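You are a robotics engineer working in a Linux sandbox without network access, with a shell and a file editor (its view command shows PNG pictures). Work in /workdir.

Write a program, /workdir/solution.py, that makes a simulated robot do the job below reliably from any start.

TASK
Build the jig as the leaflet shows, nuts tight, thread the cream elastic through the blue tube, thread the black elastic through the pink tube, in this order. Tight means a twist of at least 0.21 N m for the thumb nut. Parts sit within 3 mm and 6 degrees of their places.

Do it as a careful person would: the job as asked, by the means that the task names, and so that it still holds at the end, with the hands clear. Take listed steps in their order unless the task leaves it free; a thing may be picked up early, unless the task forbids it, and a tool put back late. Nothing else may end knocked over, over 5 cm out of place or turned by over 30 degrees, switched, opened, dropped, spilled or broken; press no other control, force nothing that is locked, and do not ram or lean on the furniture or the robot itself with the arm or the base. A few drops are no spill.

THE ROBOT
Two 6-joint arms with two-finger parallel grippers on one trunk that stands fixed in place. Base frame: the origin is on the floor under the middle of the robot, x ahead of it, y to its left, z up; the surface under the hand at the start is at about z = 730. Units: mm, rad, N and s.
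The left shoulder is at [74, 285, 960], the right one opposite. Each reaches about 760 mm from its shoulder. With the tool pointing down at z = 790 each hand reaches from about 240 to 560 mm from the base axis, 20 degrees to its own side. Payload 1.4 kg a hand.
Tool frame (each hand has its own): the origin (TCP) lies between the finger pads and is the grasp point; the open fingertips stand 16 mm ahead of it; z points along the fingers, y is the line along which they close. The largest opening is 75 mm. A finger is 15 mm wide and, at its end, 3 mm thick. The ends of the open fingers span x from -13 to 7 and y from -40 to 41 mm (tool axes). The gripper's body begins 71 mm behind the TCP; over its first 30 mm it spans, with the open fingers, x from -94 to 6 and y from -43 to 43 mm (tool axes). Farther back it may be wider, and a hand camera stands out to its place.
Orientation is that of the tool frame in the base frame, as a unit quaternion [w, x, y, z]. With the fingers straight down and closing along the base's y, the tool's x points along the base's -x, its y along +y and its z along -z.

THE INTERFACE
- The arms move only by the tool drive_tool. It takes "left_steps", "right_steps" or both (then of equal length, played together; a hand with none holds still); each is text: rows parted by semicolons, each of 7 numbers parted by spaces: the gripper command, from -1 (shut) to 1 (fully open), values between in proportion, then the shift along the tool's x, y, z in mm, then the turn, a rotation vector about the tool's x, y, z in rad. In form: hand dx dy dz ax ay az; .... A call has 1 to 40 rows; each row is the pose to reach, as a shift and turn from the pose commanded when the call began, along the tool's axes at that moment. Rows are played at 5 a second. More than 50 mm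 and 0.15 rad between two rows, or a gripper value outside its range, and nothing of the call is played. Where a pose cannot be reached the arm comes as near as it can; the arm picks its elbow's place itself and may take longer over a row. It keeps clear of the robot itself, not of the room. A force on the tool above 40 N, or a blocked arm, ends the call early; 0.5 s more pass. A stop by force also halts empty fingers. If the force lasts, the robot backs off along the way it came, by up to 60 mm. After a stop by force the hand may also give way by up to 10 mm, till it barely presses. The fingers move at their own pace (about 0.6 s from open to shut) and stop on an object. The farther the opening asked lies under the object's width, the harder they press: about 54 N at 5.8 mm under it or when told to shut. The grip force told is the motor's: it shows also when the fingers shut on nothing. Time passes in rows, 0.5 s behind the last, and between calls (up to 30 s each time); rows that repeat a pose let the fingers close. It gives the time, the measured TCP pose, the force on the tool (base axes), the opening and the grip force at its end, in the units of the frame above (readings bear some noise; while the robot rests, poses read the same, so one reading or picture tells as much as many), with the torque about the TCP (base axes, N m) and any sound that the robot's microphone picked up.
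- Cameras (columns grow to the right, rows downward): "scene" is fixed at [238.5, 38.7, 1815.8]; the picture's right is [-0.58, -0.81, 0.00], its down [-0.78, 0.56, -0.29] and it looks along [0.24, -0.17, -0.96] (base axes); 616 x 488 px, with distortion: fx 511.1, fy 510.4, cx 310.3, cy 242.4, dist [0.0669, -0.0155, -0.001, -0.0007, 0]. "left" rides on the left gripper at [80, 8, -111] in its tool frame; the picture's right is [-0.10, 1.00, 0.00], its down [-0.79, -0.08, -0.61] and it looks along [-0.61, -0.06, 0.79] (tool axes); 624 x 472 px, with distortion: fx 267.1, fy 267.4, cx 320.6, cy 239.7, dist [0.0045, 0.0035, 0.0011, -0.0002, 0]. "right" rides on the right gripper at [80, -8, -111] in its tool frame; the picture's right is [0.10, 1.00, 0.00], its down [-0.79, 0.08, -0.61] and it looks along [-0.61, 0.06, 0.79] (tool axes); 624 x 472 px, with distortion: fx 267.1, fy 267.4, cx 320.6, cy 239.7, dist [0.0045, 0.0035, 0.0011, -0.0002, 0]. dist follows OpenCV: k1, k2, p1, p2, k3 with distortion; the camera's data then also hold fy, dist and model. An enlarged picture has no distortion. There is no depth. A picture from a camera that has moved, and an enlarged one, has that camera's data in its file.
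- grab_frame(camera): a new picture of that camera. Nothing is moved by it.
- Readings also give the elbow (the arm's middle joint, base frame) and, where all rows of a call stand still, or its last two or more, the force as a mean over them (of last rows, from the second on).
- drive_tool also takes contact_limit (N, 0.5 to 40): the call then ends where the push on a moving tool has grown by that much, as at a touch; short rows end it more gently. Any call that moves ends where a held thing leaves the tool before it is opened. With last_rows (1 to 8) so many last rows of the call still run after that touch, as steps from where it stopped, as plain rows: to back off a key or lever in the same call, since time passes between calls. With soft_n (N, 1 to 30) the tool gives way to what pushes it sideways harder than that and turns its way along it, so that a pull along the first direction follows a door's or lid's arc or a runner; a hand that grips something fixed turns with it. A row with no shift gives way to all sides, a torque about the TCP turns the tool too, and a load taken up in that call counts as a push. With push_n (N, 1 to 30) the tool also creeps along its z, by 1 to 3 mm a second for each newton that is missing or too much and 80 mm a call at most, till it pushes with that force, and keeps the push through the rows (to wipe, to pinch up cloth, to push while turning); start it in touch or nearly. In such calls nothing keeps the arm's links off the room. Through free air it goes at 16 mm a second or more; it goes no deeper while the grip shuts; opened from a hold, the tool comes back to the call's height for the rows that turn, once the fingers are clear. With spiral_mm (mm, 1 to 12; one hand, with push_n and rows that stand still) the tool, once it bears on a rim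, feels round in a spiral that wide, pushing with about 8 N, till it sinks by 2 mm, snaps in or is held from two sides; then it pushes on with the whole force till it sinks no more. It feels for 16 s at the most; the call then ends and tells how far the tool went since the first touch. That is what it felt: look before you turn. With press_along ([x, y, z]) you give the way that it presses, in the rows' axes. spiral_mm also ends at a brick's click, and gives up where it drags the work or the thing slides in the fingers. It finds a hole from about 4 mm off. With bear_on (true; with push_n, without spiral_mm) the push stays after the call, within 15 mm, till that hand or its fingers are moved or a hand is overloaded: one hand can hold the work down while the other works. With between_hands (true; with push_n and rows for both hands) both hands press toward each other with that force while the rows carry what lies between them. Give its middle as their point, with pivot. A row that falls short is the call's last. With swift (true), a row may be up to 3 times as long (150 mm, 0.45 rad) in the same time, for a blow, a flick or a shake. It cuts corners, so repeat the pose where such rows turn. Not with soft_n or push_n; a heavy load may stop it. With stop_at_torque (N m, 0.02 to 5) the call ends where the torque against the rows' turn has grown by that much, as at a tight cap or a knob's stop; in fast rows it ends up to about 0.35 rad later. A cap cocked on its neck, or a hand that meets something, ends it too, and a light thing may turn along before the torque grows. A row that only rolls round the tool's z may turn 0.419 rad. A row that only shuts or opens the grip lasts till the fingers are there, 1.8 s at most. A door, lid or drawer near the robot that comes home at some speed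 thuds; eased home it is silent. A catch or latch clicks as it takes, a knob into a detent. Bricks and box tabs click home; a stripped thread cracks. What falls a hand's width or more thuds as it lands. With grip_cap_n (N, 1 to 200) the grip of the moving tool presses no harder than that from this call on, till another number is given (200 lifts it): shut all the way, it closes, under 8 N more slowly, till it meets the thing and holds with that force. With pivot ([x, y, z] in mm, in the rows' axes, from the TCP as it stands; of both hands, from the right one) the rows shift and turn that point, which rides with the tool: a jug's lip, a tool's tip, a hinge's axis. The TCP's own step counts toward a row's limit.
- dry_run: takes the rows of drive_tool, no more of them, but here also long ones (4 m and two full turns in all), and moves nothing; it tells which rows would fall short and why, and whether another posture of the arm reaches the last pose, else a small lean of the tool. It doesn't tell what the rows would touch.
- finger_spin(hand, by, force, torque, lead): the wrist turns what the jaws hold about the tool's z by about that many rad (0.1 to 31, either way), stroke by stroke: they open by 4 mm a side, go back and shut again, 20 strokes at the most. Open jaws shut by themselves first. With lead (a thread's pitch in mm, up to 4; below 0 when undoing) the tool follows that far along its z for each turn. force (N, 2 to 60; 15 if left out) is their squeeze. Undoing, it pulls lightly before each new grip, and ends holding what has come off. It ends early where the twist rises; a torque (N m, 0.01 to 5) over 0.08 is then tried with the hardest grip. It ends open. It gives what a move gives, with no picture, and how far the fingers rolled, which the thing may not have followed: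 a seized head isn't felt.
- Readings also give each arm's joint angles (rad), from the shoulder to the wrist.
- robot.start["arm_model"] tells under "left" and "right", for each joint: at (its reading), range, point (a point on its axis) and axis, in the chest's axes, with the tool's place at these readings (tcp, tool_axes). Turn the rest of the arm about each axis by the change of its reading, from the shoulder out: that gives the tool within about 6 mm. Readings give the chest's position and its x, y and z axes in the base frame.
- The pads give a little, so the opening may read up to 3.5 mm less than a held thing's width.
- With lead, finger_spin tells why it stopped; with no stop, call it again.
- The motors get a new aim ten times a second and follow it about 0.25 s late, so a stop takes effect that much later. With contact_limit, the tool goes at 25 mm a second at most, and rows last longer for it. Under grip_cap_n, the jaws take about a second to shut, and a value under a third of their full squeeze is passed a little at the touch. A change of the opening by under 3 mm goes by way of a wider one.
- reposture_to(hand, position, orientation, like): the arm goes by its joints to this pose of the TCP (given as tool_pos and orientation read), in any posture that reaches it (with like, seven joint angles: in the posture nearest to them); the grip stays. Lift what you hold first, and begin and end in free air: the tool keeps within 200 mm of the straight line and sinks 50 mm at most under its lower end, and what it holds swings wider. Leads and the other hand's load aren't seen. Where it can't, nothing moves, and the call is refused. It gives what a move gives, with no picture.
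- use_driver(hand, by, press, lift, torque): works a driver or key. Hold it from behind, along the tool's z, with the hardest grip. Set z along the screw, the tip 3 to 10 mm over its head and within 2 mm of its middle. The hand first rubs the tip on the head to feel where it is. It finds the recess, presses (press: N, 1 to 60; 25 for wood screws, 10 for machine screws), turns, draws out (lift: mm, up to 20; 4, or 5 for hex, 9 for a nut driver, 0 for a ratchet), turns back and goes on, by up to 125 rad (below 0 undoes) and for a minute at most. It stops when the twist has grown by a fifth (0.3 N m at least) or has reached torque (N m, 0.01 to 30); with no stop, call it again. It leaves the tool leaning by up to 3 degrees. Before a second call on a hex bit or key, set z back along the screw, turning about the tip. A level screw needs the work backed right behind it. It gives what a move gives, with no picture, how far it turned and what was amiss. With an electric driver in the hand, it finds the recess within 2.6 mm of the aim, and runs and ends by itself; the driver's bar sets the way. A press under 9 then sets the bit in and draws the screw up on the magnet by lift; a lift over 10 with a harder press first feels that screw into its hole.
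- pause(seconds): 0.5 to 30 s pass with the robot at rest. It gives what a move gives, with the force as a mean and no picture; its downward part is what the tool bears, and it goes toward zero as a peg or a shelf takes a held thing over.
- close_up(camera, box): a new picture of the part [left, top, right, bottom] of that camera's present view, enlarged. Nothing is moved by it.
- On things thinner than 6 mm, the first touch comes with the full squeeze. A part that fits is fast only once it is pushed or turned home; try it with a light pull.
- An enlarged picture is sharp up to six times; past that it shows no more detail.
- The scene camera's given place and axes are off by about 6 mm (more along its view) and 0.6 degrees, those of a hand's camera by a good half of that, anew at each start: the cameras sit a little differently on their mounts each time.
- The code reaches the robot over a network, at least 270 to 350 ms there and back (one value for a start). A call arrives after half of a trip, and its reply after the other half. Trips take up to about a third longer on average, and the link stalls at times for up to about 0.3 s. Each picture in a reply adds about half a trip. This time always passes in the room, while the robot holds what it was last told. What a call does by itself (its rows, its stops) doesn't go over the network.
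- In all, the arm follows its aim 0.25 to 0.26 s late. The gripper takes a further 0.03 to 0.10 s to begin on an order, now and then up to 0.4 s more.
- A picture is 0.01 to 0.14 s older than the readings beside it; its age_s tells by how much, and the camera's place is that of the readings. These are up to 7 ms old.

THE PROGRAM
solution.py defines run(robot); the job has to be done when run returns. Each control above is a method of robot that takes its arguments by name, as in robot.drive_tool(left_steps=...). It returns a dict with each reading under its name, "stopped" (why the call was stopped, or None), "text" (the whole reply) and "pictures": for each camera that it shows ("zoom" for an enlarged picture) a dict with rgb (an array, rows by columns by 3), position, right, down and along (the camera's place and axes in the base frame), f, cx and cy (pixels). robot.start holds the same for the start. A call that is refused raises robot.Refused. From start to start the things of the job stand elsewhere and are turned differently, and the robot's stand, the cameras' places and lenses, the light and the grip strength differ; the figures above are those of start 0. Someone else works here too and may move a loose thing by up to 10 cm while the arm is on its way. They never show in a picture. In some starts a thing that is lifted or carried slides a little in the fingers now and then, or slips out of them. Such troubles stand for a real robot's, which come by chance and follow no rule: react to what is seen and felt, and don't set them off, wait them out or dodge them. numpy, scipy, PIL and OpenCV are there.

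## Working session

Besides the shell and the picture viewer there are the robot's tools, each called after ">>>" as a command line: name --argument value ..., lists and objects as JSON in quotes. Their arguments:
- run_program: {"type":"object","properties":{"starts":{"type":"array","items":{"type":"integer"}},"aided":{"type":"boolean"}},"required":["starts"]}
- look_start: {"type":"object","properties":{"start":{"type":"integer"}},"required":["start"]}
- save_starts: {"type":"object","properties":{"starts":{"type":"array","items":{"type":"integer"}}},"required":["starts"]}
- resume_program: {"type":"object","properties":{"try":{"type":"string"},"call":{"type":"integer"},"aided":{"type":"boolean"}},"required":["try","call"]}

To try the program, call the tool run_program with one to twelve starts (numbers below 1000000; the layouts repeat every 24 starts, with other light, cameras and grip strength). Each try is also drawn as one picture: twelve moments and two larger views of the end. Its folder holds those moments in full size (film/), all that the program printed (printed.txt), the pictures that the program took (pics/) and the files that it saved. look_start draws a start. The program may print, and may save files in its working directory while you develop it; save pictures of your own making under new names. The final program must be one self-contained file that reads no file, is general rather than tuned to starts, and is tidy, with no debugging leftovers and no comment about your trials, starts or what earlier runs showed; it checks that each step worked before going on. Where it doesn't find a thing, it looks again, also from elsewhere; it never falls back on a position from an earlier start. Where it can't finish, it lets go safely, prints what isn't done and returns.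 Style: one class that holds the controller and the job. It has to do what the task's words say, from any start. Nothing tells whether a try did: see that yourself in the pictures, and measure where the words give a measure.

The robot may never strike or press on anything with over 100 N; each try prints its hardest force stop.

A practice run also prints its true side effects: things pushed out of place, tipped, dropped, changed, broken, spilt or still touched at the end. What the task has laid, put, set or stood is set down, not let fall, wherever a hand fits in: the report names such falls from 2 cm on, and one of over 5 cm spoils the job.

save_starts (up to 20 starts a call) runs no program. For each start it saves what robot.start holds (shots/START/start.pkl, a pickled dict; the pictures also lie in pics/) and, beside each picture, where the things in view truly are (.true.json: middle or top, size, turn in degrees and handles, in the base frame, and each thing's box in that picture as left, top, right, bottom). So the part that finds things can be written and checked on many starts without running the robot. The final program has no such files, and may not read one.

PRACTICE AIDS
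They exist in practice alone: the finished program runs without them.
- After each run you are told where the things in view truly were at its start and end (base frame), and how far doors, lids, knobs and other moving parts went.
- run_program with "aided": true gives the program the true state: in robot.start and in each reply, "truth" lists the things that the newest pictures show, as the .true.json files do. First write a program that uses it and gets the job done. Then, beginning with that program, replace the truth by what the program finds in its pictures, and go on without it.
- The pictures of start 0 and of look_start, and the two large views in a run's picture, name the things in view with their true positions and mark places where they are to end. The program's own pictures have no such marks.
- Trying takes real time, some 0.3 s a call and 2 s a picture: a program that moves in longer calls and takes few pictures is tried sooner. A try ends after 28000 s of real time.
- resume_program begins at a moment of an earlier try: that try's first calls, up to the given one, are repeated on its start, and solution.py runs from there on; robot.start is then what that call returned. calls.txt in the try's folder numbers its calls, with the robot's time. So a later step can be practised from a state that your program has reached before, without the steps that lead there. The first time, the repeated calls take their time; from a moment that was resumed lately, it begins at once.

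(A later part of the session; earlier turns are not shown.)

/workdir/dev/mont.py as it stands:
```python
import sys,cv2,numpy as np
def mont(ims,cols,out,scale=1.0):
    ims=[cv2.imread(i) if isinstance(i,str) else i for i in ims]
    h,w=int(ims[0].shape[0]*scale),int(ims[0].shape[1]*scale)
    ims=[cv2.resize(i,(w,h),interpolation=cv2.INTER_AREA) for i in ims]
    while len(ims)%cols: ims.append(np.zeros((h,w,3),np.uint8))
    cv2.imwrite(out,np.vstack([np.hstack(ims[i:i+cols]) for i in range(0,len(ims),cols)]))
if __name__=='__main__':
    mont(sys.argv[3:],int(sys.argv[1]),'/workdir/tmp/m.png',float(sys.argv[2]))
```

```bash
cd /workdir/dev; cat build.py
```

```text
    # ------------------------------------------------------------ building the jig

    def see_held(self, view):
        """Measure where the part lies in the fingers, as it may have slid. Raises where it isn't there."""
        hand, pad = view.hand, pose(None, (0, 0, 10))
        part, grip = self.held[hand], self.in_hand[hand]
        yaw = 0.008 if part.kind in ("bar", "red", "yellow") else 1e-3
        loose = [2.0, 0.5, 2.0, 0.008, 0.05, yaw]
        firm = [2.0, 0.5, 0.05, 0.008, 1e-3, yaw] if part.kind in ("bar", "nut") else loose
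        fit = refine([view], part.shape, view.tool @ grip, firm, 3)
        for turn in (0, -0.15, 0.15, -0.35, 0.35):
            if fit.score > 0.65:
                break
            T = best_shift(view, part.shape, view.tool @ pad @ pose(ry(turn)) @ inv(pad) @ grip, 14)[1]
            other = refine([view], part.shape, view.tool @ squared(inv(view.tool) @ T, part.kind), loose, 4)
            fit = other if other.score > fit.score + 0.1 + 0.3 * abs(turn) else fit
        if fit.score < 0.4:
            raise Trouble("the " + NAMES[part.kind] + " isn't seen in the fingers")
        self.in_hand[hand] = inv(view.tool) @ fit.T

    def gauge(self, hand, seat, free=True):
        """See the held part and the base in one picture. Gives the base's pose as that picture has it, or None;
        a hand that is free to move then goes to find the base."""
        self.check_hold(hand)
        corners = self.held[hand].shape.corners
        view = self.look(hand, np.vstack([apply(T, corners) for T in
                                          (self.tool(hand) @ self.in_hand[hand], self.cal.base() @ seat)]), 45 + 15 * (seat[2, 3] > STUD_TOP))
        self.see_held(view)
        base = self.base_in(view, 0.05)
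        if base is None and free:
            self.look_at_base(hand, 1.0)
        return base

    def hover(self, hand, seat, tries=3):
        """Bring the held part to this pose in the base's axes, by sight. Gives the base's pose."""
        self.travel(hand, moved(self.cal.base() @ seat @ inv(self.in_hand[hand]), 6 * UP), hold=3)
        for _ in range(4):
            base = self.gauge(hand, seat)
            G = (self.cal.base() if base is None else base) @ seat @ inv(self.in_hand[hand])
            far = gap(self.tool(hand), G)[0]
            if far > 15:
                self.travel(hand, moved(G, 6 * UP), hold=3)
            elif base is not None:
                self.line(hand, G, hold=3)
                self.settle(hand, G, 1.0, self.in_hand[hand][:3, 3], np.diag([1, 1, 0.3]), tries)
                return base
        raise Trouble("the " + NAMES[self.held[hand].kind] + " couldn't be brought over its place")

    def held_at(self, hand, base):
        """The held part's pose in the base's axes."""
        return inv(base) @ self.tool(hand) @ self.in_hand[hand]

    def seen_at(self, view, base, part, seat):
        """The pose, in the base's axes, of a part that should be at seat, or None."""
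        spread, offsets = SEAT_SEARCH[part.kind]
        others = self.things(part, "base") + [(SHAPES["base"], base)]
        fits = [(refine([view], part.shape, base @ seat @ pose(None, [0, 0, z]), spread, 2.5, others), z) for z in offsets]
        fit = max(fits, key=lambda f: f[0].score - 0.012 * abs(f[1]) * (part.kind == "bar"))[0]
        say("seen_at", [round(f.score, 2) for f, _ in fits].__str__(), fit.count, untwist(inv(seat) @ inv(base) @ fit.T) * [1, 1, 1, 57, 57, 57])
        return inv(base) @ fit.T if fit.score > 0.5 else None

    def inspect(self, part, seat):
        """Look at a part in the jig. Gives its pose in the base's axes; raises where it isn't near its seat."""
        from_aside = part.kind in ("bar", "nut")
        for turn, steep in ((1.3, 0.75), (-1.3, 0.8), (0.6, 0.8)) if from_aside else ((0, 1.2), (1.0, 1.0), (-1.0, 1.0)):
            target = apply(self.cal.base(), seat[:3, 3] * [0.6, 0.6, 1])
            self.viewpoint("right", target, 220, bearing("right", target)[0] + np.pi + turn, steep)
            view = self.look("right", apply(self.cal.base(), SHAPES["base"].corners), 5)
            base = self.base_in(view, 0.05)
            if base is None:
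                view, base = self.look_at_base(doubt=1.0)
            T = self.seen_at(view, base, part, seat)
            if T is not None:
                return T
        part.seat = None
        raise Trouble("the " + NAMES[part.kind] + " isn't seen in its place")

    def confirm(self, part, seat):
        """Take the part as fitted where it is seen to sit right, else as loose."""
        T = self.inspect(part, seat)
        far, turn = gap(T, seat)
        if far > 2.8 or turn > 0.08:
            if part.kind != "bar" or far > 5:
                part.seat, part.T = None, self.cal.base() @ T
            raise Trouble("the " + NAMES[part.kind] + " doesn't sit right")
        self.accept(part, pose(T[:3, :3], [*T[:2, 3], seat[2, 3]]) if part.kind == "bar" else seat)

    def accept(self, part, seat):
        part.seat, part.T = seat, self.cal.base() @ seat

    def seated(self, kind, seat):
        """The part of that kind that has been put at or near this seat, or None."""
        return next((p for p in self.of_kind(kind) if p.seat is not None and gap(p.seat, seat)[0] < 30), None)

    def lower(self, hand, base, seat, heights):
        """Lower the held part through these heights over its seat. Gives the height that it is left at."""
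        G = base @ seat @ inv(self.in_hand[hand])
        self.follow(hand, [moved(G, z * UP) for z in heights], touching=True, hold=3)
        for _ in range(2):
            height = self.held_at(hand, base)[2, 3] - seat[2, 3]
            if height > 1.5 and self.reply[hand + "_contact_force"][2] < 4:
                self.nod(hand, min(height, 4) + 1)
        self.check_hold(hand)
        say("lowered", self.held_at(hand, base)[:3, 3] - seat[:3, 3], np.array(self.reply[hand + "_contact_force"]))
        return self.held_at(hand, base)[2, 3] - seat[2, 3]

    def lay_tube(self, kind, y):
        hand, base = "right", self.cal.base()
        side = max((0.0, np.pi), key=lambda a: min(self.slack(hand, base @ T) for T in tube_poses(y, a)))
        seat = lane_seat(y, side, TUBE_LEAN)
        part = self.seated(kind, seat)
        if part is None:
            self.make_room([base @ T for T in tube_poses(y, side)], 55)
            part = self.take(kind)
            for _ in range(4):
                base = self.hover(hand, moved(seat, 28 * UP))
                if self.lower(hand, base, seat, (18, 10, 4, 0)) < 3.5:
                    break
                self.line(hand, moved(self.tool(hand), 25 * UP))
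            else:
                raise Trouble("the " + NAMES[kind] + " didn't go into its trough")
            self.let_go(hand, self.width(hand) + 7, 60 * UP)
            self.accept(part, seat)
        self.confirm(part, seat)

    def enter_tube(self, hand, y):
        """Slide the held pipe into the tube as far as the fingers allow. Gives the base's pose, or None."""

        def at(front, high, pitch=0.0):
            return pose(ry(-pitch), [front, y, AXIS_Z + high]) @ pose(lane_seat(y)[:3, :3], [-44, 0, 0])

        def go(*stops, **options):
            self.follow(hand, [base @ at(*s) @ inv(self.in_hand[hand]) for s in stops], touching=True, hold=3, **options)

        def front():
            say("front", apply(self.held_at(hand, base), [0, 0, 44]) - [0, y, AXIS_Z], self.held_at(hand, base)[:3, 2] * 57, base[:3, :3].T @ self.reply["right_contact_force"])
            return apply(self.held_at(hand, base), [0, 0, 44])[0]

        base = self.hover(hand, at(-34, 15))
        go((-34, 7), (-33, 0))
        self.settle(hand, base @ at(-32, 0) @ inv(self.in_hand[hand]), 1.0, apply(self.in_hand[hand], [0, 0, 44]), tries=2)
        for stops, least in (([], -45), ([(-24, -0.5), (-12, 0)], -18), ([(0, 3, 0.02), (14, 6, 0.04), (31, 6, 0.04)], 26)):
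            for again in range(3):
                if stops:
                    go(*stops[-1 if again else 0:], contact_limit=10)
                seen = self.gauge(hand, at(least + 10, 0), False)
                base = base if seen is None else seen
                if front() > least:
                    break
            else:
                go((min(front(), -24), 1), (-36, 2), (-38, 18))
                return None
        go((31, 0))
        return base

    def push_pipe(self, hand, y):
        """Push the pipe's end flush with the rail, with the flat of the shut fingers."""
        above, behind, home = (pose(hand_frame(0), [x, y, z]) for x, z in ((-82, 100), (-80, 54), (-48.5, 54)))
        self.opening[hand], base = 0.0, self.cal.base()
        self.travel(hand, base @ above)
        self.line(hand, base @ behind)
        base = self.base_in(self.look(hand, apply(base, SHAPES["base"].corners)), 0.05)
        if base is not None:
            self.line(hand, base @ home, step=8, touching=True, hold=3)
            self.follow(hand, [base @ moved(home, [-12, 0, 0])], hold=0)
        self.line(hand, self.cal.base() @ above, hold=0)

    def slide_pipe(self, y):
        hand, seat = "right", lane_seat(y)
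        part = self.seated("pipe", seat)
        if part is None:
            self.make_room([self.cal.base() @ T for T in pipe_poses(y)], 45)
            part = self.take("pipe")
            base = next((b for b in (self.enter_tube(hand, y) for _ in range(4)) if b is not None), None)
            if base is None:
                raise Trouble("the guide pipe didn't go into its tube")
            self.let_go(hand, self.width(hand) + 12, 45 * UP - 8 * base[:3, 0])
            self.accept(part, moved(seat, [-13, 0, 0]))
        for _ in range(4):
            self.push_pipe(hand, y)
            self.accept(part, moved(seat, [self.inspect(part, seat)[0, 3], 0, 0]))
            if abs(part.seat[0, 3]) < 2.2:
                return
        raise Trouble("the guide pipe couldn't be pushed home")

    def off_line(self, hand, base, over, way):
        """Where the held part would pass over's level, moved along way: x and y of the tool; and its height."""
        off = (self.tool(hand) @ self.in_hand[hand] - base @ over)[:3, 3]
        return np.r_[(off - way * off[2] / way[2]) @ self.tool(hand)[:3, :2], off[2]]

    def aim_at_stud(self, hand, base, over, aside):
        """Land, by sight, where a nod of the arm brings the held part to over, and aside (mm) along the tool's x."""
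        aim = None
        for attempt in range(10):
            fall = self.swing(hand, SHOULDER, self.in_hand[hand][:3, 3])
            G = base @ over @ inv(self.in_hand[hand])
            goal = self.cal.readings(hand, moved(G, 5 * fall / fall[2] + aside * G[:3, 0]))
            if aim is None:
                aim = goal + np.where(BACK_OFF > 0, *BAND)
            else:
                aim = aim + (0.9 if attempt == 1 else 0.55) * (goal - self.joints(hand))
            self.land(hand, aim)
            base = self.gauge(hand, over)
            if base is None:
                base, aim = self.hover(hand, moved(over, 14 * UP), 0), None
                continue
            x, y, height = self.off_line(hand, base, over, fall)
            say("landed", x - aside, y, height)
            if abs(x - aside) < 0.6 + 0.08 * attempt and abs(y) < 2.5 and 0.5 < height < 11:
                if abs(y) > 0.3:
                    self.nudge(hand, ROLL, -y / (self.swing(hand, ROLL, self.in_hand[hand][:3, 3]) @ G[:3, 1]))
                return base
        raise Trouble("the " + NAMES[self.held[hand].kind] + " couldn't be aimed at its stud")

    def set_on_stud(self, hand, seat, half):
        """Get the stud into the held part's hole and lower it to seat; half is half the part's height."""
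        over, aside = pose(seat[:3, :3], [*seat[:2, 3], STUD_TOP + half]), 0.0

        def height():
            return self.held_at(hand, base)[2, 3] - over[2, 3]

        for dither in (0, 0, 0.7, -0.7, 0, 1.4, -1.4, 0):
            base = self.aim_at_stud(hand, self.hover(hand, moved(over, 14 * UP), 0), over, aside + dither)
            self.nod(hand, height() + 9)
            if height() > -5:
                self.nod(hand, 3)
            for sweep in (0.035, -0.07, 0.035):
                if height() > -5:
                    self.nudge(hand, ROLL, sweep, 5)
                    say("swept", height(), np.array(self.reply[hand + "_contact_force"]))
            base = self.gauge(hand, over, False)
            if base is not None:
                sight = (self.tool(hand) @ self.in_hand[hand] - self.cal.camera(hand, self.joints(hand)))[:3, 3]
                x, y, above = self.off_line(hand, base, over, UP)
                say("result", np.r_[x, y, above], self.off_line(hand, base, over, sight))
                if above < -3.5 and np.hypot(x, y) < 7:
                    if self.lower(hand, base, seat, np.linspace(height() + over[2, 3] - seat[2, 3], -2, 5)[1:]) < 6:
                        return
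                else:
                    aside = np.clip(aside + 0.7 * (dither - self.off_line(hand, base, over, sight)[0]), -2.5, 2.5)
                if abs(above) > 1.5 and np.hypot(x, y) < 7:
                    # The stud's top, which the part rests on, tells how deep the part lies in the fingers.
                    slide = self.tool(hand)[:3, :3].T @ sight * -0.8 * above / sight[2]
                    self.in_hand[hand], aside = moved(self.in_hand[hand], slide), 0.0
            self.line(hand, moved(self.tool(hand), 26 * UP), step=9)
        raise Trouble("the " + NAMES[self.held[hand].kind] + " didn't go on its stud")

    def fit_bar(self, x):
        hand, seat = "right", pose(hand_frame(robot_side(self.cal.base())), [x, 0, 76.5])
        part = self.seated("bar", seat)
        if part is None:
            part = self.take("bar")
            self.set_on_stud(hand, seat, 6)
            self.accept(part, seat)
        else:
            G, self.opening[hand] = self.cal.base() @ seat @ pose(None, [-20, 0, -13]), 36.0
            self.travel(hand, moved(G, 40 * UP))
            self.follow(hand, [moved(G, z * UP) for z in (24, 10, 0)], hold=3)
            self.settle(hand, G)
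            self.fingers(hand, 0)
        self.let_go(hand, self.width(hand) + 8, 50 * UP)
        self.confirm(part, seat)

    def stroke(self, hand, start, span):
        """Roll the gripped nut on from the tool pose start. True once it is tight."""

        def turned():
            return wrap(azimuth(start[:3, 0]) - azimuth(self.tool(hand)[:3, 0]) - span / 2) + span / 2

        for _ in range(8):
            angle, felt = turned(), []
            if angle > span - 0.15:
                break
            rolls = np.linspace(angle, span, int((span - angle) / 0.13) + 2)[1:]
            if self.follow(hand, [start @ pose(rz(a)) for a in rolls], touching=True, stop_at_torque=0.25):
                break
            angle = turned()
            while angle < span and (len(felt) < 3 or max(felt[-2:]) > 0.13):
                angle += 0.06
                self.follow(hand, [start @ pose(rz(angle))], touching=True, hold=3)
                felt.append(self.reply[hand + "_moment"][2])
                say("felt", angle, turned(), felt[-1])
                if len(felt) > 2 and min(felt[-3:]) > TIGHT:
                    return True
        return False

    def run_down(self, hand, part, seat):
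        """Turn the nut down its stud, stroke by stroke, till it is tight."""
        for _ in range(22):
            grip = np.r_[part.seat[:2, 3], 104.5]
            centre = apply(self.cal.base(), grip)
            G = pose(hand_frame(bearing(hand, centre)[0] + np.pi), centre)
            reach = [a for a in np.arange(-16, 17) * 0.11 if self.slack(hand, G @ pose(rz(a))) > 0.08]
            if len(reach) < 8:
                raise Trouble("the thumb nut is out of reach")
            self.opening[hand] = 54.0
            if gap(self.tool(hand), G)[0] > 15:
                self.travel(hand, moved(G, 35 * UP))
                self.line(hand, G)
            now = wrap(azimuth(G[:3, 0]) - azimuth(self.tool(hand)[:3, 0]))
            self.follow(hand, [G @ pose(rz(a)) for a in np.linspace(now, reach[0], int(abs(now - reach[0]) / 0.13) + 2)])
            base = self.base_in(self.look(hand, apply(self.cal.base(), SHAPES["base"].corners), 0), 0.05)
            G = pose(G[:3, :3] @ rz(reach[0]), apply(self.cal.base() if base is None else base, grip))
            if self.settle(hand, G, 2.2, tries=2) > 6:
                continue
            if abs(self.fingers(hand, 0) - 29) > 5:
                self.fingers(hand, 54)
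                raise Trouble("the thumb nut isn't between the fingers")
            tight = self.stroke(hand, self.tool(hand), reach[-1] - reach[0])
            self.fingers(hand, 54)
            self.accept(part, seat if tight else between(part.seat, seat, 0.15))
            if tight:
                return self.line(hand, moved(self.tool(hand), 45 * UP), hold=0)
        raise Trouble("the thumb nut didn't get tight")

    def screw_nut(self, x):
        hand = "right"
        seat = pose(hand_frame(robot_side(self.cal.base())) @ ry(np.pi), [x, 0, 89.7])
        part = self.seated("nut", seat)
        if part is None:
            part = self.take("nut")
            self.set_on_stud(hand, moved(seat, 7 * UP), 8)
            self.fingers(hand, 54)
            self.held[hand] = None
            self.accept(part, moved(seat, 7 * UP))
        else:
            self.inspect(part, seat)
        self.run_down(hand, part, seat)
        if self.inspect(part, seat)[2, 3] > seat[2, 3] + 2.2:
            raise Trouble("the thumb nut isn't down on its bar")
```

```bash
cd /workdir/dev; cat thread.py
```

```text
    # ------------------------------------------------------------ taking a bodkin

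    def spot_bodkin(self, hand, kind):
        """Look the table over for a bodkin. Gives it as a part, roughly placed."""
        for attempt in range(3):
            views, found = self.scan(hand, 0.15 * (-1) ** attempt * (attempt > 0), 25.0 * attempt), []
            for view in views:
                spots = view.on_level(np.argwhere(view.own >= 0)[:, ::-1], TABLE + 5).reshape(*view.own.shape, 3)
                region = (np.abs(spots[..., :2] - [470, -150]) < [250, 520]).all(2)
                streak = find_streak(view, kind, region, view.cam[2, 3] - TABLE + 30)
                if streak is not None:
                    tip, rear = sorted(view.on_level(streak[0], TABLE + 5), key=lambda p: p[1])
                    found.append((abs(np.linalg.norm(tip - rear) - 150), pose(rz(azimuth(tip - rear)), (tip + rear) / 2)))
            short, T = min(found, key=lambda f: f[0], default=(np.inf, None))
            if short < (25, 60, 110)[attempt]:
                self.parts = [p for p in self.parts if p.kind != kind] + [Part(kind, T)]
                self.map_table(views)
                return self.parts[-1]
        raise Trouble("the " + NAMES[kind] + " wasn't found")

    def streak_of(self, view, part, T, leeway):
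        depths = apply(inv(view.cam) @ T, [[75, 0, 0], [-75, 0, 0]])[:, 2]
        return find_streak(view, part.kind, view.silhouette(part.shape, T, leeway), np.maximum(depths, 80))

    def measure_bodkin(self, hand, part):
        """Fix a lying bodkin's pose from aside and from above. Gives the last view, or None."""
        sightings, slimmer, others = [], 0.5, self.things(part)
        for steep in (0.7, 1.35):
            sides = [azimuth(part.T[:3, 0]) + s * np.pi / 2 for s in (-1, 1)]
            toward = min(sides, key=lambda a: heading(a) @ heading(bearing(hand, part.T[:3, 3])[0]))
            self.viewpoint(hand, part.T[:3, 3], 230, toward, steep)
            view = self.look(hand, apply(part.T, part.shape.corners), 45)
            streak = self.streak_of(view, part, part.T, 45)
            if streak is None:
                return None
            sightings.append((view, streak[0]))
            part.T, misfit = fit_bodkin(sightings, part.T, [30, 30, 8, 0.1, 0.4], 0, others, 1.5)
            tip = view.project(apply(part.T, [75, 0, 0]))
            slimmer += streak[1] * np.sign(np.diff(np.linalg.norm(streak[0] - tip, axis=1))[0]) * np.sin(steep)
            say("bodkin", part.T, np.degrees([azimuth(part.T[:3, 0]), part.T[2, 0]]), "misfit", misfit, "slimmer", slimmer)
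        low = -75 * np.sign(part.T[2, 0])
        heights = apply(part.T, [[low, 0, 0], [-low, 0, 0]])[:, 2] - TABLE
        if heights[0] < 8.5:
            flat = heights[1] < 10.5
            T = pose(rz(azimuth(part.T[:3, 0])), part.T[:3, 3]) if flat else part.T
            T = moved(T, (TABLE + 2.5 - apply(T, [low, 0, 0])[2]) * UP)
            part.T = fit_bodkin(sightings, T, [30, 30, 0.01, 1e-4 if flat else 0.1, 0.4], low, others, 1.5)[0]
        if slimmer < 0:
            part.T = part.T @ pose(rz(np.pi))
        return view if misfit < 4 else None

    def bodkin_grasp(self, hand, part, view, places, tilts, turns=(0.0,)):
        """The best way to pinch the bodkin with the fingertips' corners, at one of these places along it and
        with the camera toward its rear, turned by one of turns: tool pose and opening, or None."""
        T, points, ranked = part.T, self.obstacles(hand, part), []
        pitch, wood, bare = np.arcsin(T[2, 0]), view.colour("wood"), view.colour("table")
        for place, place_cost in places:
            touch = apply(T, [place, 0, 0])
            touch[2] = max(TABLE - 1.5, touch[2] - 8.5)
            for turn in turns:
                skew = abs(wrap(turn, np.pi))
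                for opening in np.array([26, 17]) + 25 * skew:
                    for tilt in tilts:
                        R = hand_frame(azimuth(T[:3, 0]) + np.pi + turn, np.clip(tilt - pitch * np.cos(turn), -0.85, 0.3))
                        G = pose(R, touch - R @ [7 * (tilt < -0.1), 0, 16])
                        reach = min(self.slack(hand, moved(G, z * UP)) for z in (0, 45))
                        if reach < 0.06:
                            continue
                        feet = np.array([touch + x * heading(azimuth(R[:, 0])) + s * y * R[:, 1]
                                         for x in np.arange(-13, 12, 3.0) for s in (-1, 1)
                                         for y in np.arange(opening / 2 - 2, opening / 2 + 9, 2.0)])
                        uv = view.project(np.column_stack([feet[:, :2], np.full(len(feet), TABLE + 8)]))
                        blocked = (view.at(wood, uv) > 0.5).mean() * (touch[2] < TABLE + 14)
                        cost = place_cost + 100 * blocked + 12 * (view.at(bare, uv) < 0.3).mean() + 4 * skew
                        if blocked < 0.05:
                            ranked.append((cost + (opening < 20) - 10 * min(reach, 0.25), G, opening))
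        for _, G, opening in sorted(ranked, key=lambda r: r[0]):
            if min(self.clearance(hand, moved(G, z * UP), points, opening, TABLE - 20) for z in (0, 20, 40)) > 4:
                return G, opening
        return None

    def pinch(self, hand, part, grasp):
        """Take the bodkin up, once a look from over the grasp shows it still there. Out of a pipe it is drawn back."""
        G, self.opening[hand] = grasp
        before = part.T
        self.travel(hand, moved(G, 42 * UP), hold=3)
        view = self.look(hand, apply(part.T, part.shape.corners), 15)
        streak = self.streak_of(view, part, part.T, 14)
        if streak is None:
            return False
        part.T, misfit = fit_bodkin([(view, streak[0])], part.T, [3, 6, 0.5, 0.02, 0.05], -75, self.things(part))
        say("pinch", untwist(inv(before) @ part.T) * [1, 1, 1, 57, 57, 57], "misfit", misfit)
        if misfit > 5 or gap(before, part.T)[0] > 12:
            return False
        G = pose(G[:3, :3], np.r_[apply(part.T @ inv(before), G[:3, 3])[:2], G[2, 3]])
        tips = [apply(inv(self.lane(y)) @ part.T, [75, 0, 0]) for y in (-LANE_Y, LANE_Y)]
        depth = max(tip[0] + 58 if np.hypot(*tip[1:]) < 18 else 0 for tip in tips)
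        return self.close_on(hand, part, G, -depth * part.T[:3, 0] if depth > 0 else 30 * UP)

    def lay_handy(self, hand):
        """Lay the held bodkin on a bare spot near by, turned so that the left hand can take it by its rear."""
        part, points, ranked = self.held[hand], self.obstacles(hand), []
        low = apply(inv(self.in_hand[hand]), [0, 0, 16])[2]
        for x in range(300, 540, 20):
            for y in range(-40, 220, 20):
                for yaw in np.radians([-100, -80, -60, -40]):
                    T = pose(rz(yaw), [x, y, TABLE + max(2.5, -low)])
                    line = apply(T, [(s, 0, 0) for s in range(-90, 80, 15)])
                    room = min(self.room_at(line).min(), 30)
                    if room >= 15:
                        ranked.append((0.1 * gap(T, part.T)[0] + 10 * gap(T, part.T)[1] - room, T, line))
        for _, T, line in sorted(ranked, key=lambda r: r[0]):
            G, again = T @ inv(self.in_hand[hand]), T @ pose(hand_frame(np.pi, -0.75), [-70, 0, 15])
            if (min(self.slack(hand, G), self.slack(hand, moved(G, 40 * UP))) > 0.06 and self.slack("left", again) > 0.25
                    and self.spare(line, part).min() > 25 and self.clearance(hand, G, points, 30, TABLE - 20) > 8):
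                self.travel(hand, moved(G, 30 * UP))
                self.follow(hand, [moved(G, z * UP) for z in (16, 6, 1, -1)], touching=True, hold=3)
                return self.let_go(hand, 24, 50 * UP)
        raise Trouble("no free place for the " + NAMES[part.kind])

    def take_bodkin(self, kind, tilt):
        """Take the bodkin by its rear end with the left hand, so that it lies level when the hand has that tilt."""
        hand = "left"
        part = (self.of_kind(kind) or [None])[0]
        for _ in range(6):
            part = part or self.spot_bodkin(hand, kind)
            view = self.measure_bodkin(hand, part)
            if view is None:
                part = None
                continue
            grasp = self.bodkin_grasp(hand, part, view, [(-63, 0), (-66, 1), (-60, 1)], [tilt], (0, -0.15, 0.15))
            if grasp is not None:
                if self.pinch(hand, part, grasp):
                    return part
                continue
            turns = [a + b for a in (0, np.pi) for b in (0, -0.3, 0.3, -0.6, 0.6)]
            grasp = self.bodkin_grasp(hand, part, view, [(x, abs(x + 20) / 40) for x in range(-65, 56, 15)],
                                      [0, -0.3, -0.6], turns)
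            if grasp is None:
                raise Trouble("the " + NAMES[kind] + " can't be reached")
            if self.pinch(hand, part, grasp):
                self.lay_handy(hand)
        raise Trouble("the " + NAMES[kind] + " couldn't be taken up")

    # ------------------------------------------------------------ threading

    def lane(self, y):
        """The middle of a pipe, with x along it from the left hand's end to the right hand's."""
        B = self.cal.base()
        return B @ pose(rz(exit_side(B)), [0, y, AXIS_Z])

    def lane_view(self, y, points, steep=None):
        """The right camera's view of the jig and these points, posed in the lane's axes by the base itself.
        Without steep, from where the hand is."""
        L = self.lane(y)
        points = np.vstack([apply(self.cal.base(), SHAPES["base"].corners), apply(L, points)])
        if steep is not None:
            along, across = apply(inv(L), points)[:, 0], apply(inv(L), self.cal.base()[:3, 3])[1]
            target = apply(L, [(along.min() + along.max()) / 2, across, -15])
            toward = azimuth(self.cal.base()[:3, 0]) + robot_side(self.cal.base())
            self.viewpoint("right", target, max(250, np.ptp(along)), toward, steep)
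        view = self.look("right", points, 10)
        base = self.base_in(view, 0.3)
        if base is None:
            self.look_at_base(doubt=1.0)
            raise Trouble("the jig wasn't seen where it had been")
        view.cam = inv(base @ inv(self.cal.base()) @ self.lane(y)) @ view.cam
        return view

    def watch_bodkin(self, part, y, guess, spread, steeps, ends):
        """The bodkin's pose in the lane's axes, by its tip or by both ends, or None where it isn't seen."""
        jig = [(self.jig(), inv(self.lane(y)) @ self.cal.base())]
        shown = [[85, 0, 0], [-85 if ends > 1 or guess[0, 3] > 0 else -15, 0, 0]]
        sightings = []
        for steep in steeps:
            view = self.lane_view(y, apply(guess, shown), steep)
            streak = self.streak_of(view, part, guess @ pose(None, [40 * (0 < guess[0, 3] < 60), 0, 0]), 4 * spread[1] + 4)
            if streak is None:
                return None
            sightings.append((view, streak[0]))
        T, misfit = fit_bodkin(sightings, guess, spread, 60, jig, 0.5, ends)
        say("watch", apply(T, [75, 0, 0]), np.degrees([azimuth(T[:3, 0]), T[2, 0]]), "was", apply(guess, [75, 0, 0]), "misfit", misfit)
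        return T if misfit < 3 else None

    def aim_bodkin(self, part, y):
        """Bring the held bodkin onto the pipe's axis, its tip just short of the mouth, guided by the right camera."""
        hand = "left"
        self.travel(hand, self.lane(y) @ pose(None, [-150, 0, 8]) @ inv(self.in_hand[hand]))
        wanted, spread, steeps = pose(None, [-130, 0, 0]), [8, 6, 8, 0.08, 0.04], (1.3, 0.55)
        for _ in range(5):
            self.check_hold(hand)
            guess = inv(self.lane(y)) @ self.tool(hand) @ self.in_hand[hand]
            seen = self.watch_bodkin(part, y, guess, spread, steeps, 1)
            if seen is None and len(steeps) > 1:
                break
            if seen is not None:
                self.in_hand[hand] = inv(self.tool(hand)) @ self.lane(y) @ seen
                off = np.linalg.norm(apply(seen, [[75, 0, 0], [0, 0, 0]])[:, 1:], axis=1)
                if off[0] < 3 and off[1] < 4:
                    return
            if seen is None or len(steeps) == 1 and gap(seen, guess)[0] > 4:
                spread, steeps = [8, 6, 8, 0.08, 0.04], (1.3, 0.55)
                continue
            G = self.lane(y) @ wanted @ inv(self.in_hand[hand])
            self.line(hand, G, step=10, hold=3)
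            self.settle(hand, G, point=apply(self.in_hand[hand], [50, 0, 0]), weights=np.eye(3) - 0.8 * np.outer(*[self.lane(y)[:3, 0]] * 2))
            spread, steeps = [3, 2, 3, 0.03, 0.01], (None,)
        raise Trouble("the " + NAMES[part.kind] + " couldn't be aimed at the pipe")

    def feed(self, kind, y):
        """Push the bodkin into the pipe with the left hand till its tip stands out at the far end."""
        hand = "left"
        self.park("right")
        tilt = max((-0.68, -0.62, -0.74, -0.8), key=lambda t: min(
            0.25, *(self.slack(hand, self.lane(y) @ pose(hand_frame(np.pi, t), [x, 0, 10])) for x in (-225, -60))))
        part = self.take_bodkin(kind, tilt)
        self.aim_bodkin(part, y)
        self.travel("right", post("right", 0.1, 290, 960), hold=0)
        L, points = self.lane(y), self.obstacles(hand)
        start = (inv(L) @ self.tool(hand) @ self.in_hand[hand])[0, 3]
        way = [L @ pose(None, [x, 0, -1.5]) @ inv(self.in_hand[hand]) for x in np.arange(start, 12, 2.0)]
        way = [G for G in way if hand_distance(apply(inv(G), points), self.width(hand)).min() > 2]
        for leg in np.array_split(way, 5):
            done = self.follow(hand, leg[::-4][::-1], hold=3)
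            self.check_hold(hand)
            short = (leg[-1][:3, 3] - self.tool(hand)[:3, 3]) @ L[:3, 0]
            say("pushed", inv(L) @ self.tool(hand) @ self.in_hand[hand], "short", short, np.array(self.reply["left_contact_force"]))
            if not done or short > 9:
                self.line(hand, moved(way[0], -15 * L[:3, 0]))
                raise Trouble("the " + NAMES[kind] + " didn't go into the pipe")
        self.nod(hand, 4)
        self.let_go(hand, 22, 45 * UP - 45 * L[:3, 0])
        self.fed.add(kind)

    def draw(self, part, y):
        """Take the bodkin where it stands out, draw the elastic through and lay the bodkin down."""
        hand, goal = "right", pose(None, [182, 0, 3 - AXIS_Z])
        for _ in range(5):
            guess = inv(self.lane(y)) @ part.T
            inside = guess[0, 3] < 40
            if inside:
                guess = pose(None, [guess[0, 3], 0, -7])
            seen = self.watch_bodkin(part, y, guess, [20, 2, 1.5, 0.02, 0.02] if inside else [40, 10, 15, 0.25, 0.2],
                                     (1.2, 0.55), 1 if inside else 2)
            if inside and (seen is None or seen[0, 3] < -8):
                self.fed.remove(part.kind)
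                raise Trouble("the " + NAMES[part.kind] + " doesn't stand out of the pipe")
            if seen is None:
                part = self.spot_bodkin(hand, part.kind)
                continue
            part.T = self.lane(y) @ seen
            if seen[0, 3] > 155:
                return
            touch = apply(part.T, [max(57 - seen[0, 3], -20), 0, 0])
            grasps = []
            for tilt in (0.1, 0, -0.1, -0.2):
                R = hand_frame(azimuth(-part.T[:3, 0]), tilt - np.arcsin(part.T[2, 0]))
                G = pose(R, touch - R @ [0, 0, 9])
                if self.slack(hand, self.lane(y) @ moved(goal, 8 * UP) @ inv(part.T) @ G) > 0.04:
                    grasps.append((G, 30, 10 * abs(tilt)))
            choice = self.best_grasp(hand, grasps, self.obstacles(hand, part), 60)
            if choice is None:
                raise Trouble("the " + NAMES[part.kind] + " can't be reached")
            _, G, self.opening[hand] = choice
            grip = inv(self.lane(y)) @ G
            self.travel(hand, moved(G, 60 * UP), hold=3)
            view = self.lane_view(y, apply(seen, [[85, 0, 0]]))
            L = self.cal.camera(hand, view.joints) @ inv(view.cam)
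            L = level(L, self.lane(y))
            part.T = L @ seen
            if self.close_on(hand, part, L @ grip, 2 * UP):
                low = max(-apply(inv(self.in_hand[hand]), [0, 0, 16])[2], 0)
                way = [pose(None, [x, 0, -3]) for x in np.arange(seen[0, 3] + 8, 135, 14.0)]
                way += straight(way[-1] if way else seen, moved(goal, (low - 3) * UP), 12)
                self.follow(hand, [L @ T @ inv(self.in_hand[hand]) for T in way], touching=True, hold=3)
                self.check_hold(hand)
                self.let_go(hand, 26, 60 * UP)
        raise Trouble("the " + NAMES[part.kind] + " couldn't be drawn through")

    def thread(self, kind, y):
        if not self.calibrated["left"]:
            self.park("right")
            self.calibrate("left")
            self.find_tips("left")
        if kind not in self.fed:
            self.feed(kind, y)
        self.park("left")
        self.draw(self.of_kind(kind)[0], y)
        self.lane_view(y, [[-130, 0, -58], [130, 0, -58]], 1.0)
```

```bash
cd /workdir/dev; cat detect.py; cat trace.py off.py script.py
```

```text
# ---------------------------------------------------------------- finding things

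TIP = np.array([6.8, 1.5, 13.5])


def find_fingertips(view, opening):
    """The point midway between the open fingertips in the camera's frame, or None."""
    light = view.log.mean(2)
    to_camera = inv(view.mount)
    rays = []
    for s in (-1, 1):
        tip = TIP * [1, s, 1] + [0, s * opening / 2, 0]
        at, beside = view.pixels(apply(to_camera, [tip, tip + [0, 1, 0]]))
        scale = np.linalg.norm(beside - at)
        across = (beside - at) / scale
        v, u = np.mgrid[:view.size[1], :view.size[0]]
        x, y = ((u - at[0]) * d[0] / scale + (v - at[1]) * d[1] / scale for d in (across, across[::-1] * [1, -1]))
        near = (np.abs(x) < 16) & (np.abs(y) < 14)
        low, high = np.percentile(light[near], [5, 75])
        dark = near & (light < np.log(0.5 * np.exp(low) + 0.5 * np.exp(high)))
        count, label = cv2.connectedComponents(dark.astype(np.uint8))
        root = label[dark & (y < -12)]
        if high - low < 0.5 or not len(root):
            return None
        finger = label == np.bincount(root).argmax()
        top = np.sort(y[finger])[-3:].mean()
        cap, neck = finger & (y > top - 1.2), finger & (np.abs(y - top + 4) < 0.5)
        if not neck.any() or not 4 < np.ptp(x[neck]) < 9 or np.ptp(x[cap]) > 5.5:
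            return None
        uv = at + scale * (x[cap].mean() * across + top * across[::-1] * [1, -1])
        rays.append(np.r_[(uv - view.centre) / view.f, 1.0])
    gap = to_camera[:3, 1] * (opening + 2 * TIP[1])
    depth = np.linalg.lstsq(np.column_stack([-rays[0], rays[1]]), gap, rcond=None)[0]
    return (depth[0] * rays[0] + depth[1] * rays[1]) / 2


LYING = ry(np.pi / 2)
LOOKS = {"blue": "blue", "pink": "pink", "nut": "yellow", "pipe": "pipe", "bar": "bar", "red": "red",
         "yellow": "yellow"}
REST = {"blue": [(np.eye(3), 24), (LYING, 22)], "pink": [(np.eye(3), 24), (LYING, 22)],
        "pipe": [(np.eye(3), 44), (LYING, 12.5)], "nut": [(np.eye(3), 8), (rx(np.pi), 8)],
        "bar": [(np.eye(3), 6), (rx(np.pi / 2), 8)]}
ON_TABLE = [8, 8, 0.7, 0.01, 0.01, 0.01]


def blobs(view, colour, least):
    """Masks of the patches of a colour that cover at least so many square mm."""
    mask = ((view.colour(colour) > 0.5) & (view.own == 0)).astype(np.uint8)
    mask = cv2.morphologyEx(mask, cv2.MORPH_CLOSE, np.ones((3, 3), np.uint8))
    count, label, stats, middle = cv2.connectedComponentsWithStats(mask)
    for i in range(1, count):
        spot = view.on_level(middle[i], TABLE + 10)
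        depth = apply(inv(view.cam), spot)[2]
        if 120 < spot[0] < 830 and abs(spot[1]) < 850 and stats[i, 4] * (depth / view.f) ** 2 > least:
            yield label == i, middle[i]


def long_axis(points):
    """Azimuth along which the points spread most."""
    v = np.linalg.eigh(np.cov(points[:, :2].T))[1][:, 1]
    return np.arctan2(v[1], v[0])


def colour_match(view, kind, T, others=()):
    """How much more of the part's colour lies inside its outline than around it; the table's share there."""
    shape, free = SHAPES[kind], view.own == 0
    behind = np.zeros_like(free)
    for other, place in others:
        if other is SHAPES["base"]:
            behind |= view.silhouette(other, place, 2)
        elif np.linalg.norm(place[:3, 3] - T[:3, 3]) < 150:
            free = free & ~view.silhouette(other, place, 2)
    core = free & view.silhouette(shape, T, -1)
    rim = free & view.silhouette(shape, T, 9) & ~view.silhouette(shape, T, 4)
    if core.sum() < 10 or rim.sum() < 10:
        return np.nan, 0.0
    colour = view.colour(LOOKS[kind])
    return colour[core].mean() - colour[rim].mean(), np.maximum(view.colour("table"), behind)[rim].mean()


def spread_for(kind, T, place=8.0, height=0.7, turn=0.15, tilt=0.01):
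    """Prior spread, in the part's own axes, of a part that rests on something level."""
    upright = np.abs(T[2, :3]) > 0.7
    spin = np.where(upright, turn, tilt)
    if kind not in ("bar", "red", "yellow"):
        spin[2] = 1e-3
    return np.r_[np.where(upright, height, place), spin]


def find_loose(view, kind, others=()):
    """Fits, best first, of what may be a part of this kind resting on the table."""
    shape, found = SHAPES[kind], []
    for mask, middle in blobs(view, LOOKS[kind], 150):
        axis = long_axis(view.on_level(np.argwhere(mask)[:, ::-1], TABLE + 10))
        tries = []
        for R, height in REST[kind]:
            turns = (0, 0.8, 1.6, 2.4) if R is LYING and kind != "pipe" else (0,)
            for turn in turns:
                T = pose(rz(axis + turn) @ R, view.on_level(middle, TABLE + height))
                drawn = view.silhouette(shape, T) & (view.own == 0)
                if (drawn & mask).sum() > 0.3 * (drawn | mask).sum():
                    tries.append((best_shift(view, shape, T, 14, others, level=True)[1], R[2, 2] > 0.9))
        for T, usual in tries:
            fit = refine([view], shape, T, spread_for(kind, T), 4, others)
            colour, ground = colour_match(view, kind, fit.T, others)
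            if fit.score > 0.35 and colour > 0.25 and ground > 0.6 and fit.cover > 0.45:
                fit.score = (fit.score + colour) / 2 - 0.1 * (not usual)
                found.append(fit)
    return sorted(found, key=lambda f: -f.score)


def spot_base(view, shape, yaw, calibrated):
    """Fit of the base, turned by a quarter turn at most from yaw, with no guess of its place; or None."""
    tries = []
    for mask, middle in blobs(view, "wood", 1200 if shape.riders else 3000):
        for turn in yaw + np.arange(-9, 9) * np.pi / 18:
            T = pose(rz(turn), view.on_level(middle, TABLE + 30) - 30 * UP)
            drawn = view.silhouette(shape, T) & (view.own == 0)
            if shape.riders or (drawn & mask).sum() > 0.3 * (drawn | mask).sum():
                tries.append(best_shift(view, shape, T, 70 if shape.riders else 35, (), calibrated))
    best = Fit(None)
    for _, T in sorted(tries, key=lambda t: -t[0])[:4]:
        best = max(best, find_base(view, shape, T, 1.0, (), calibrated), key=lambda f: f.score)
        if best.score > 0.7:
            break
    return best if best.score > 0.55 and best.cover > 0.6 else None


def front_evidence(view, T, others=()):
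    """Above zero where the white FRONT label is on the -y side of the base posed so, below where on +y."""
    total = 0.0
    for s in (-1, 1):
        face = np.array([(x, s * 80.2, z) for x in np.linspace(-58, 58, 59) for z in (13, 15, 17)])
        points, eye = apply(T, face), view.cam[:3, 3]
        uv = view.project(points)
        seen = view.open_at(uv)
        for other, place in others:
            seen &= ~other.hides(apply(inv(place), points), apply(inv(place), eye), -2)
        middle, ends = seen & (np.abs(face[:, 0]) < 29), seen & (np.abs(face[:, 0]) > 38)
        if s * unit(eye - points.mean(0)) @ T[:3, 1] > 0.3 and middle.sum() > 40 and ends.sum() > 20:
            warmth = view.at(view.log[..., 0] - view.log[..., 2], uv)
            total += -s * np.clip((np.median(warmth[ends]) - np.median(warmth[middle])) / 0.15 - 1, -1, 1)
    return total


def find_streak(view, kind, region, depths):
    """The longest narrow patch of a bodkin's colour in the region: its ends' pixels, the slimmer end first,
    and how much slimmer (mm) that is. None where there is none."""
    scale = view.f / np.mean(depths)
    mask = ((view.colour(kind) > 0.5) & (view.own == 0)).astype(np.uint8)
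    mask = cv2.morphologyEx(mask, cv2.MORPH_CLOSE, np.ones((3, 3), np.uint8))
    disc = cv2.getStructuringElement(cv2.MORPH_ELLIPSE, (int(17 * view.f / np.min(depths)) | 1,) * 2)
    mask &= region & ~cv2.dilate(cv2.morphologyEx(mask, cv2.MORPH_OPEN, disc), np.ones((5, 5), np.uint8)).astype(bool)
    count, label, stats, _ = cv2.connectedComponentsWithStats(mask)
    patches = [np.argwhere(label == i)[:, ::-1] / scale for i in range(1, count) if stats[i, 4] > 6 * scale ** 2 + 3]
    narrow = [p for p in patches if len(p) > 50 * scale ** 2 and 0.6 < np.sqrt(np.linalg.eigvalsh(np.cov(p.T))[0]) < 4.5]
    if not narrow:
        return None
    points = max(narrow, key=len)
    for _ in range(2):
        middle, axes = points.mean(0), np.linalg.eigh(np.cov(points.T))[1]
        span = np.ptp((points - middle) @ axes[:, 1]) / 2
        points = np.vstack([p for p in patches if np.abs((p - middle) @ axes[:, 0]).mean() < 4.5
                            and np.abs((p - middle) @ axes[:, 1]).min() < span + 20])
    across, along = ((points - middle) @ axes).T
    ends = np.array([along.min(), along.max()])
    widths = [np.ptp(across[np.abs(along - end) < 5]) for end in ends]
    pixels = scale * (middle + ends[:, None] * axes[:, 1])
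    return pixels[np.argsort(widths)], abs(widths[0] - widths[1])


def fit_bodkin(sightings, guess, spread, pivot=0.0, others=(), doubt=0.3, ends=2):
    """The bodkin's pose from its streaks, given as view and end pixels, and its misfit (mm).

    spread bounds the shift (mm) and the pitch and yaw (rad) about the point pivot on its length,
    doubt the error of each camera's place. Of the tip and the rear, only the first ends count as
    free to be seen; an end that runs out of sight tells only the streak's line.
    """
    tips = np.array([[74.0, 0, 0], [-75.0, 0, 0]])
    spread = np.r_[spread, [doubt] * 3 * len(sightings)]

    def placed(d):
        return guess @ pose(rz(d[4]) @ ry(d[3]), d[:3] + [pivot, 0, 0]) @ pose(None, [-pivot, 0, 0])

    rules = []
    for i, (view, pixels) in enumerate(sightings):
        drawn = view.project(apply(guess, tips))
        pixels = pixels if (pixels[0] - pixels[1]) @ (drawn[0] - drawn[1]) > 0 else pixels[::-1]
        eye, rays = view.cam[:3, 3], [unit(r) for r in view.rays(pixels)]
        normal = unit(np.cross(*rays))
        for k, (tip, ray, end) in enumerate(zip(tips, rays, pixels)):
            spot = np.linalg.lstsq(np.column_stack([guess[:3, 0], -ray]), eye - guess[:3, 3], rcond=None)[0][0]
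            rules.append(([np.clip(spot, -75, 75), 0, 0], i, normal / 0.6))
            beyond = apply(guess, [[spot + np.sign(tip[0]) * 5, 0, 0]])
            hidden = any(s.hides(apply(inv(T), beyond), apply(inv(T), eye), -3)[0] for s, T in others)
            if k < ends and view.open_at(end + 6 * unit(end - pixels[1 - k])) and not hidden:
                rules.append((tip, i, np.cross(normal, ray)))

    def misfit(d):
        T, eyes = placed(d), [view.cam[:3, 3] for view, _ in sightings] + d[5:].reshape(-1, 3)
        return np.r_[[(apply(T, point) - eyes[i]) @ weight for point, i, weight in rules], d / spread]

    found = least_squares(misfit, np.zeros(len(spread)), loss="soft_l1", f_scale=2.0, x_scale=spread)
    return placed(found.x), 0.6 * np.abs(found.fun[:len(rules)]).max()


# ================================================================ DEV ONLY
import weakref, gc, resource, pickle, sys, time, os, traceback, functools
np.set_printoptions(precision=1, suppress=True, linewidth=200)
DEV = dict(stack=[], depth=0, calls=0, views=[], clock=0.0, job=None)


def brief(v):
    if isinstance(v, np.ndarray) and v.shape == (4, 4):
        return "[%.1f %.1f %.1f|z %.2f %.2f %.2f]" % (*v[:3, 3], *v[:3, 2])
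    if isinstance(v, Part): return v.kind + "@%.0f,%.0f" % tuple(v.T[:2, 3])
    if isinstance(v, View): return "v%d" % v.n
    if isinstance(v, Fit): return "fit(%.2f n%d c%.2f %s)" % (v.score, v.count, v.cover, brief(v.T))
    if isinstance(v, (float, np.floating)): return "%.2f" % v
    if isinstance(v, np.ndarray): return str(v) if v.size <= 6 else "arr"
    if isinstance(v, (list, tuple)): return "(" + ",".join(brief(x) for x in v) + ")" if len(v) <= 4 else "list%d" % len(v)
    if callable(v): return "fn"
    return str(v)[:60]


def say(*a):
    print("%6.1f #%d" % (DEV["clock"], DEV["calls"]), " " * DEV["depth"], *[x if isinstance(x, str) else brief(x) for x in a])


class Spy:
    def __init__(self, robot):
        self.r, self.start, self.Refused = robot, robot.start, robot.Refused

    def __getattr__(self, name):
        def call(**kw):
            if DEV["clock"] > 2500: raise SystemError("dev time limit")
            r = getattr(self.r, name)(**kw)
            if name != "close_up":
                with open("calls.pkl", "ab") as f: pickle.dump((name, kw, {k: v for k, v in r.items() if k not in ("pictures", "truth")}, DEV["stack"][-1:]), f)
            DEV["calls"] += 1
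            DEV["clock"] = r.get("clock", DEV["clock"])
            if r.get("truth"): DEV["truth"] = r["truth"]
            odd = [l for l in r["text"].split("\n") if not l.startswith(("left_", "right_", "chest", "clock", "taken", "truth")) and "joints allow" not in l and "stops so far" not in l]
            if odd and name not in ("close_up", "dry_run"): say("  TEXT", name, " | ".join(odd)[:420])
            return r
        return call


QUIET = "lane jig streak_of reading joints tool width play things obstacles clearance slack raised sweep route repose loads room_at spare check_hold follow resync grasps of_kind stranger held_at seated nod swing off_line nudge land persist accept best_grasp reach_at on_table".split()


def traced(name, fn):
    @functools.wraps(fn)
    def inner(self, *a, **k):
        leaf = name in ("look", "line", "settle", "fingers", "base_in", "travel")
        t0 = time.process_time()
        if not leaf: say(name, *a)
        DEV["depth"] += 1
        DEV["stack"].append(name)
        try:
            r = fn(self, *a, **k)
        except Trouble as e:
            DEV["depth"] -= 1
            say("!!", name, str(e)); raise
        finally:
            DEV["stack"].pop()
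        DEV["depth"] -= 1
        if name == "look":
            r.n = DEV["count"] = DEV.get("count", -1) + 1; r.fits = []; DEV["views"].append(weakref.ref(r)); gc.collect(); r.call = DEV["calls"]; r.truth = DEV.get("truth"); r.width = self.width(a[0]); r.things = [(k, T.copy()) for sh, T in self.things() for k in SHAPES if SHAPES[k] is sh]
            say("look", a[0], r, "zoom %.1f" % (r.f / 267), "cpu %.1f" % (time.process_time() - t0))
        elif name in ("line", "travel", "settle"):
            now = self.tool(a[0])
            say(name, a[0], a[1], "off", now[:3, 3] - a[1][:3, 3], "%.1fdeg" % np.degrees(gap(now, a[1])[1]), "F", np.array(self.reply[a[0] + "_contact_force"]), "w", self.width(a[0]), "->", r, *(["cpu %.1f" % (time.process_time() - t0)] if name == "travel" else []))
        elif name == "base_in":
            say(name, *a, "->", None if r is None else untwist(inv(self.cal.base()) @ r) * [1, 1, 1, 57, 57, 57], a[0].fits[-1][2] if a[0].fits else None, "cpu %.1f" % (time.process_time() - t0))
        elif leaf or r is not None:
            say(name, *(a if leaf else ()), "->", r)
        if name in CHECKPOINTS: checkpoint(self, name)
        return r
    return inner


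CHECKPOINTS = ("survey", "set_base_right", "lay_tube", "slide_pipe", "fit_bar", "screw_nut", "thread")
_refine = refine


def refine(views, shape, T, *a, **k):
    f = _refine(views, shape, T, *a, **k)
    for v in views:
        if hasattr(v, "fits"): v.fits.append((([n for n in SHAPES if SHAPES[n] is shape] + ["base"])[0], inv(v.cam) @ f.T, f))
    return f


def checkpoint(job, name):
    state = {k: v for k, v in job.__dict__.items() if k not in ("robot", "reply")}
    for p in job.parts: p.shape = None
    parts = list(job.parts)
    state["parts"] = [dict(p.__dict__) for p in parts]
    for p in job.parts: p.shape = SHAPES[p.kind]
    state["cal"] = job.cal.__dict__; state["held"] = {h: None for h in SIDE}
    state["reply"] = {k: v for k, v in job.reply.items() if k != "pictures"}
    pickle.dump(state, open("state_%d.pkl" % (DEV["calls"] + DEV.get("first", 0)), "wb"))
    say("CHECKPOINT", name, DEV["calls"] + DEV.get("first", 0), "MB", resource.getrusage(0).ru_maxrss // 1024)


def restore(robot, path):
    job = Job.__new__(Job); state = pickle.load(open(path, "rb")); job.__dict__.update(state)
    job.__dict__.setdefault("calibrated", {"right": True, "left": False})
    job.robot = robot; job.cal = Calibration.__new__(Calibration); job.cal.__dict__.update(state["cal"])
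    if len(job.cal.x) == 33:
        job.cal.x = np.r_[job.cal.x, 0, 0]; job.cal.P = np.pad(job.cal.P, (0, 2)); job.cal.P[33, 33] = job.cal.P[34, 34] = 25
        job.free = {"right": job.room > 0, "left": np.zeros(job.room.shape, bool)}; job.fixtures = {"right": job.fixtures, "left": np.zeros((0, 3))}; job.fed = set()
    job.parts = []; job.__dict__.setdefault("fed", set())
    for d in state["parts"]:
        p = Part(d["kind"], d["T"]); p.__dict__.update(d); p.shape = SHAPES[p.kind]; job.parts.append(p)
    DEV["first"] = int(path.split("_")[-1][:-4])
    return job


def dump_view(v):
    if hasattr(v, "things"):
        os.makedirs("views", exist_ok=True)
        pickle.dump(dict(png=cv2.imencode(".png", v.rgb)[1], f=v.f, centre=v.centre, hand=v.hand, joints=v.joints, cam=getattr(v, "cam0", v.cam), mount=v.mount, table=v.table, width=v.width, truth=v.truth, things=v.things,
                         fits=[(k, T, f.score) for k, T, f in v.fits]), open("views/%d.pkl" % v.n, "wb"))


View.__del__ = dump_view


def dump():
    for v in DEV["views"]:
        if v() is not None and DEV.get("end"): dump_view(v())


for _n, _f in list(Job.__dict__.items()):
    if callable(_f) and not _n.startswith("_") and _n not in QUIET:
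        setattr(Job, _n, traced(_n, _f))


def run(robot):
    sys.stdout = open("log.txt", "w", buffering=1)
    spy = Spy(robot)
    try:
        resumed = robot.start.get("clock", 1) > 0
        job = restore(spy, "/workdir/runs/" + RESUME) if resumed else Job(spy)
        DEV["job"] = job
        script(job, resumed)
    except Exception:
        print(traceback.format_exc())
    DEV["end"] = True; dump()
    if DEV["job"]:
        j = DEV["job"]; say("END cpu %.0f" % time.process_time(), *j.parts[:4]); say(*j.parts[4:]); say("base", j.cal.base(), np.degrees(j.cal.x[32]), "x", np.degrees(j.cal.x[:6]), j.cal.x[9:12])
"""exec this: offline Job from a state file: job=offline('026_start0/state_198.pkl')"""
import sys,os,pickle,glob,time
sys.path.insert(0,'/workdir/dev')
from mont import mont
for _f in ('kin','shapes','vision','detect','calib','consts','arm','plan'): exec(compile(open(f'/workdir/dev/{_f}.py').read(),_f+'.py','exec'))
exec(compile(''.join(open(f'/workdir/dev/{_f}.py').read() for _f in ('job','calib_job','pick','build','thread','main') if os.path.exists(f'/workdir/dev/{_f}.py')),'job.py','exec'))
_s=open('/workdir/dev/load.py').read(); exec(_s[_s.index('np.set_printoptions'):])
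def say(*a): pass
DEV={}
_s=open('/workdir/dev/trace.py').read(); exec(_s[_s.index('def restore'):_s.index('def dump')])
def offline(p): return restore(None,'/workdir/runs/'+p)
def put(job,hand,T,width=None):
    R=forward(hand,job.cal.readings(hand,T)); x,y,z,w=Rotation.from_matrix(R[:3,:3]).as_quat()
    job.reply[hand+'_orientation']=[w,x,y,z]; job.reply[hand+'_tool_pos']=R[:3,3]
    if width is not None: job.reply[hand+'_width']=width
def calls(d):
    f=open(d+'/calls.pkl','rb'); out=[]
    while True:
        try: out.append(pickle.load(f))
        except EOFError: return out
import json
def picview(job,run,n,hand='right',width=None):
    f=sorted(glob.glob('/workdir/runs/%s/pics/*_zoom.png'%run),key=lambda s:int(s.split('/')[-1].split('_')[0]))[n]
    p=json.load(open(f[:-4]+'.json')); p['rgb']=cv2.imread(f)[...,::-1].copy()
    q=inverse(hand,camera_pose(p)@inv(job.cal.given[hand]))
    return View(p,hand,q,job.width(hand) if width is None else width,job.cal.mount(hand),job.cal.camera(hand,q),job.tint[hand])

RESUME = None


def script(job, resumed):
    job.work()
```

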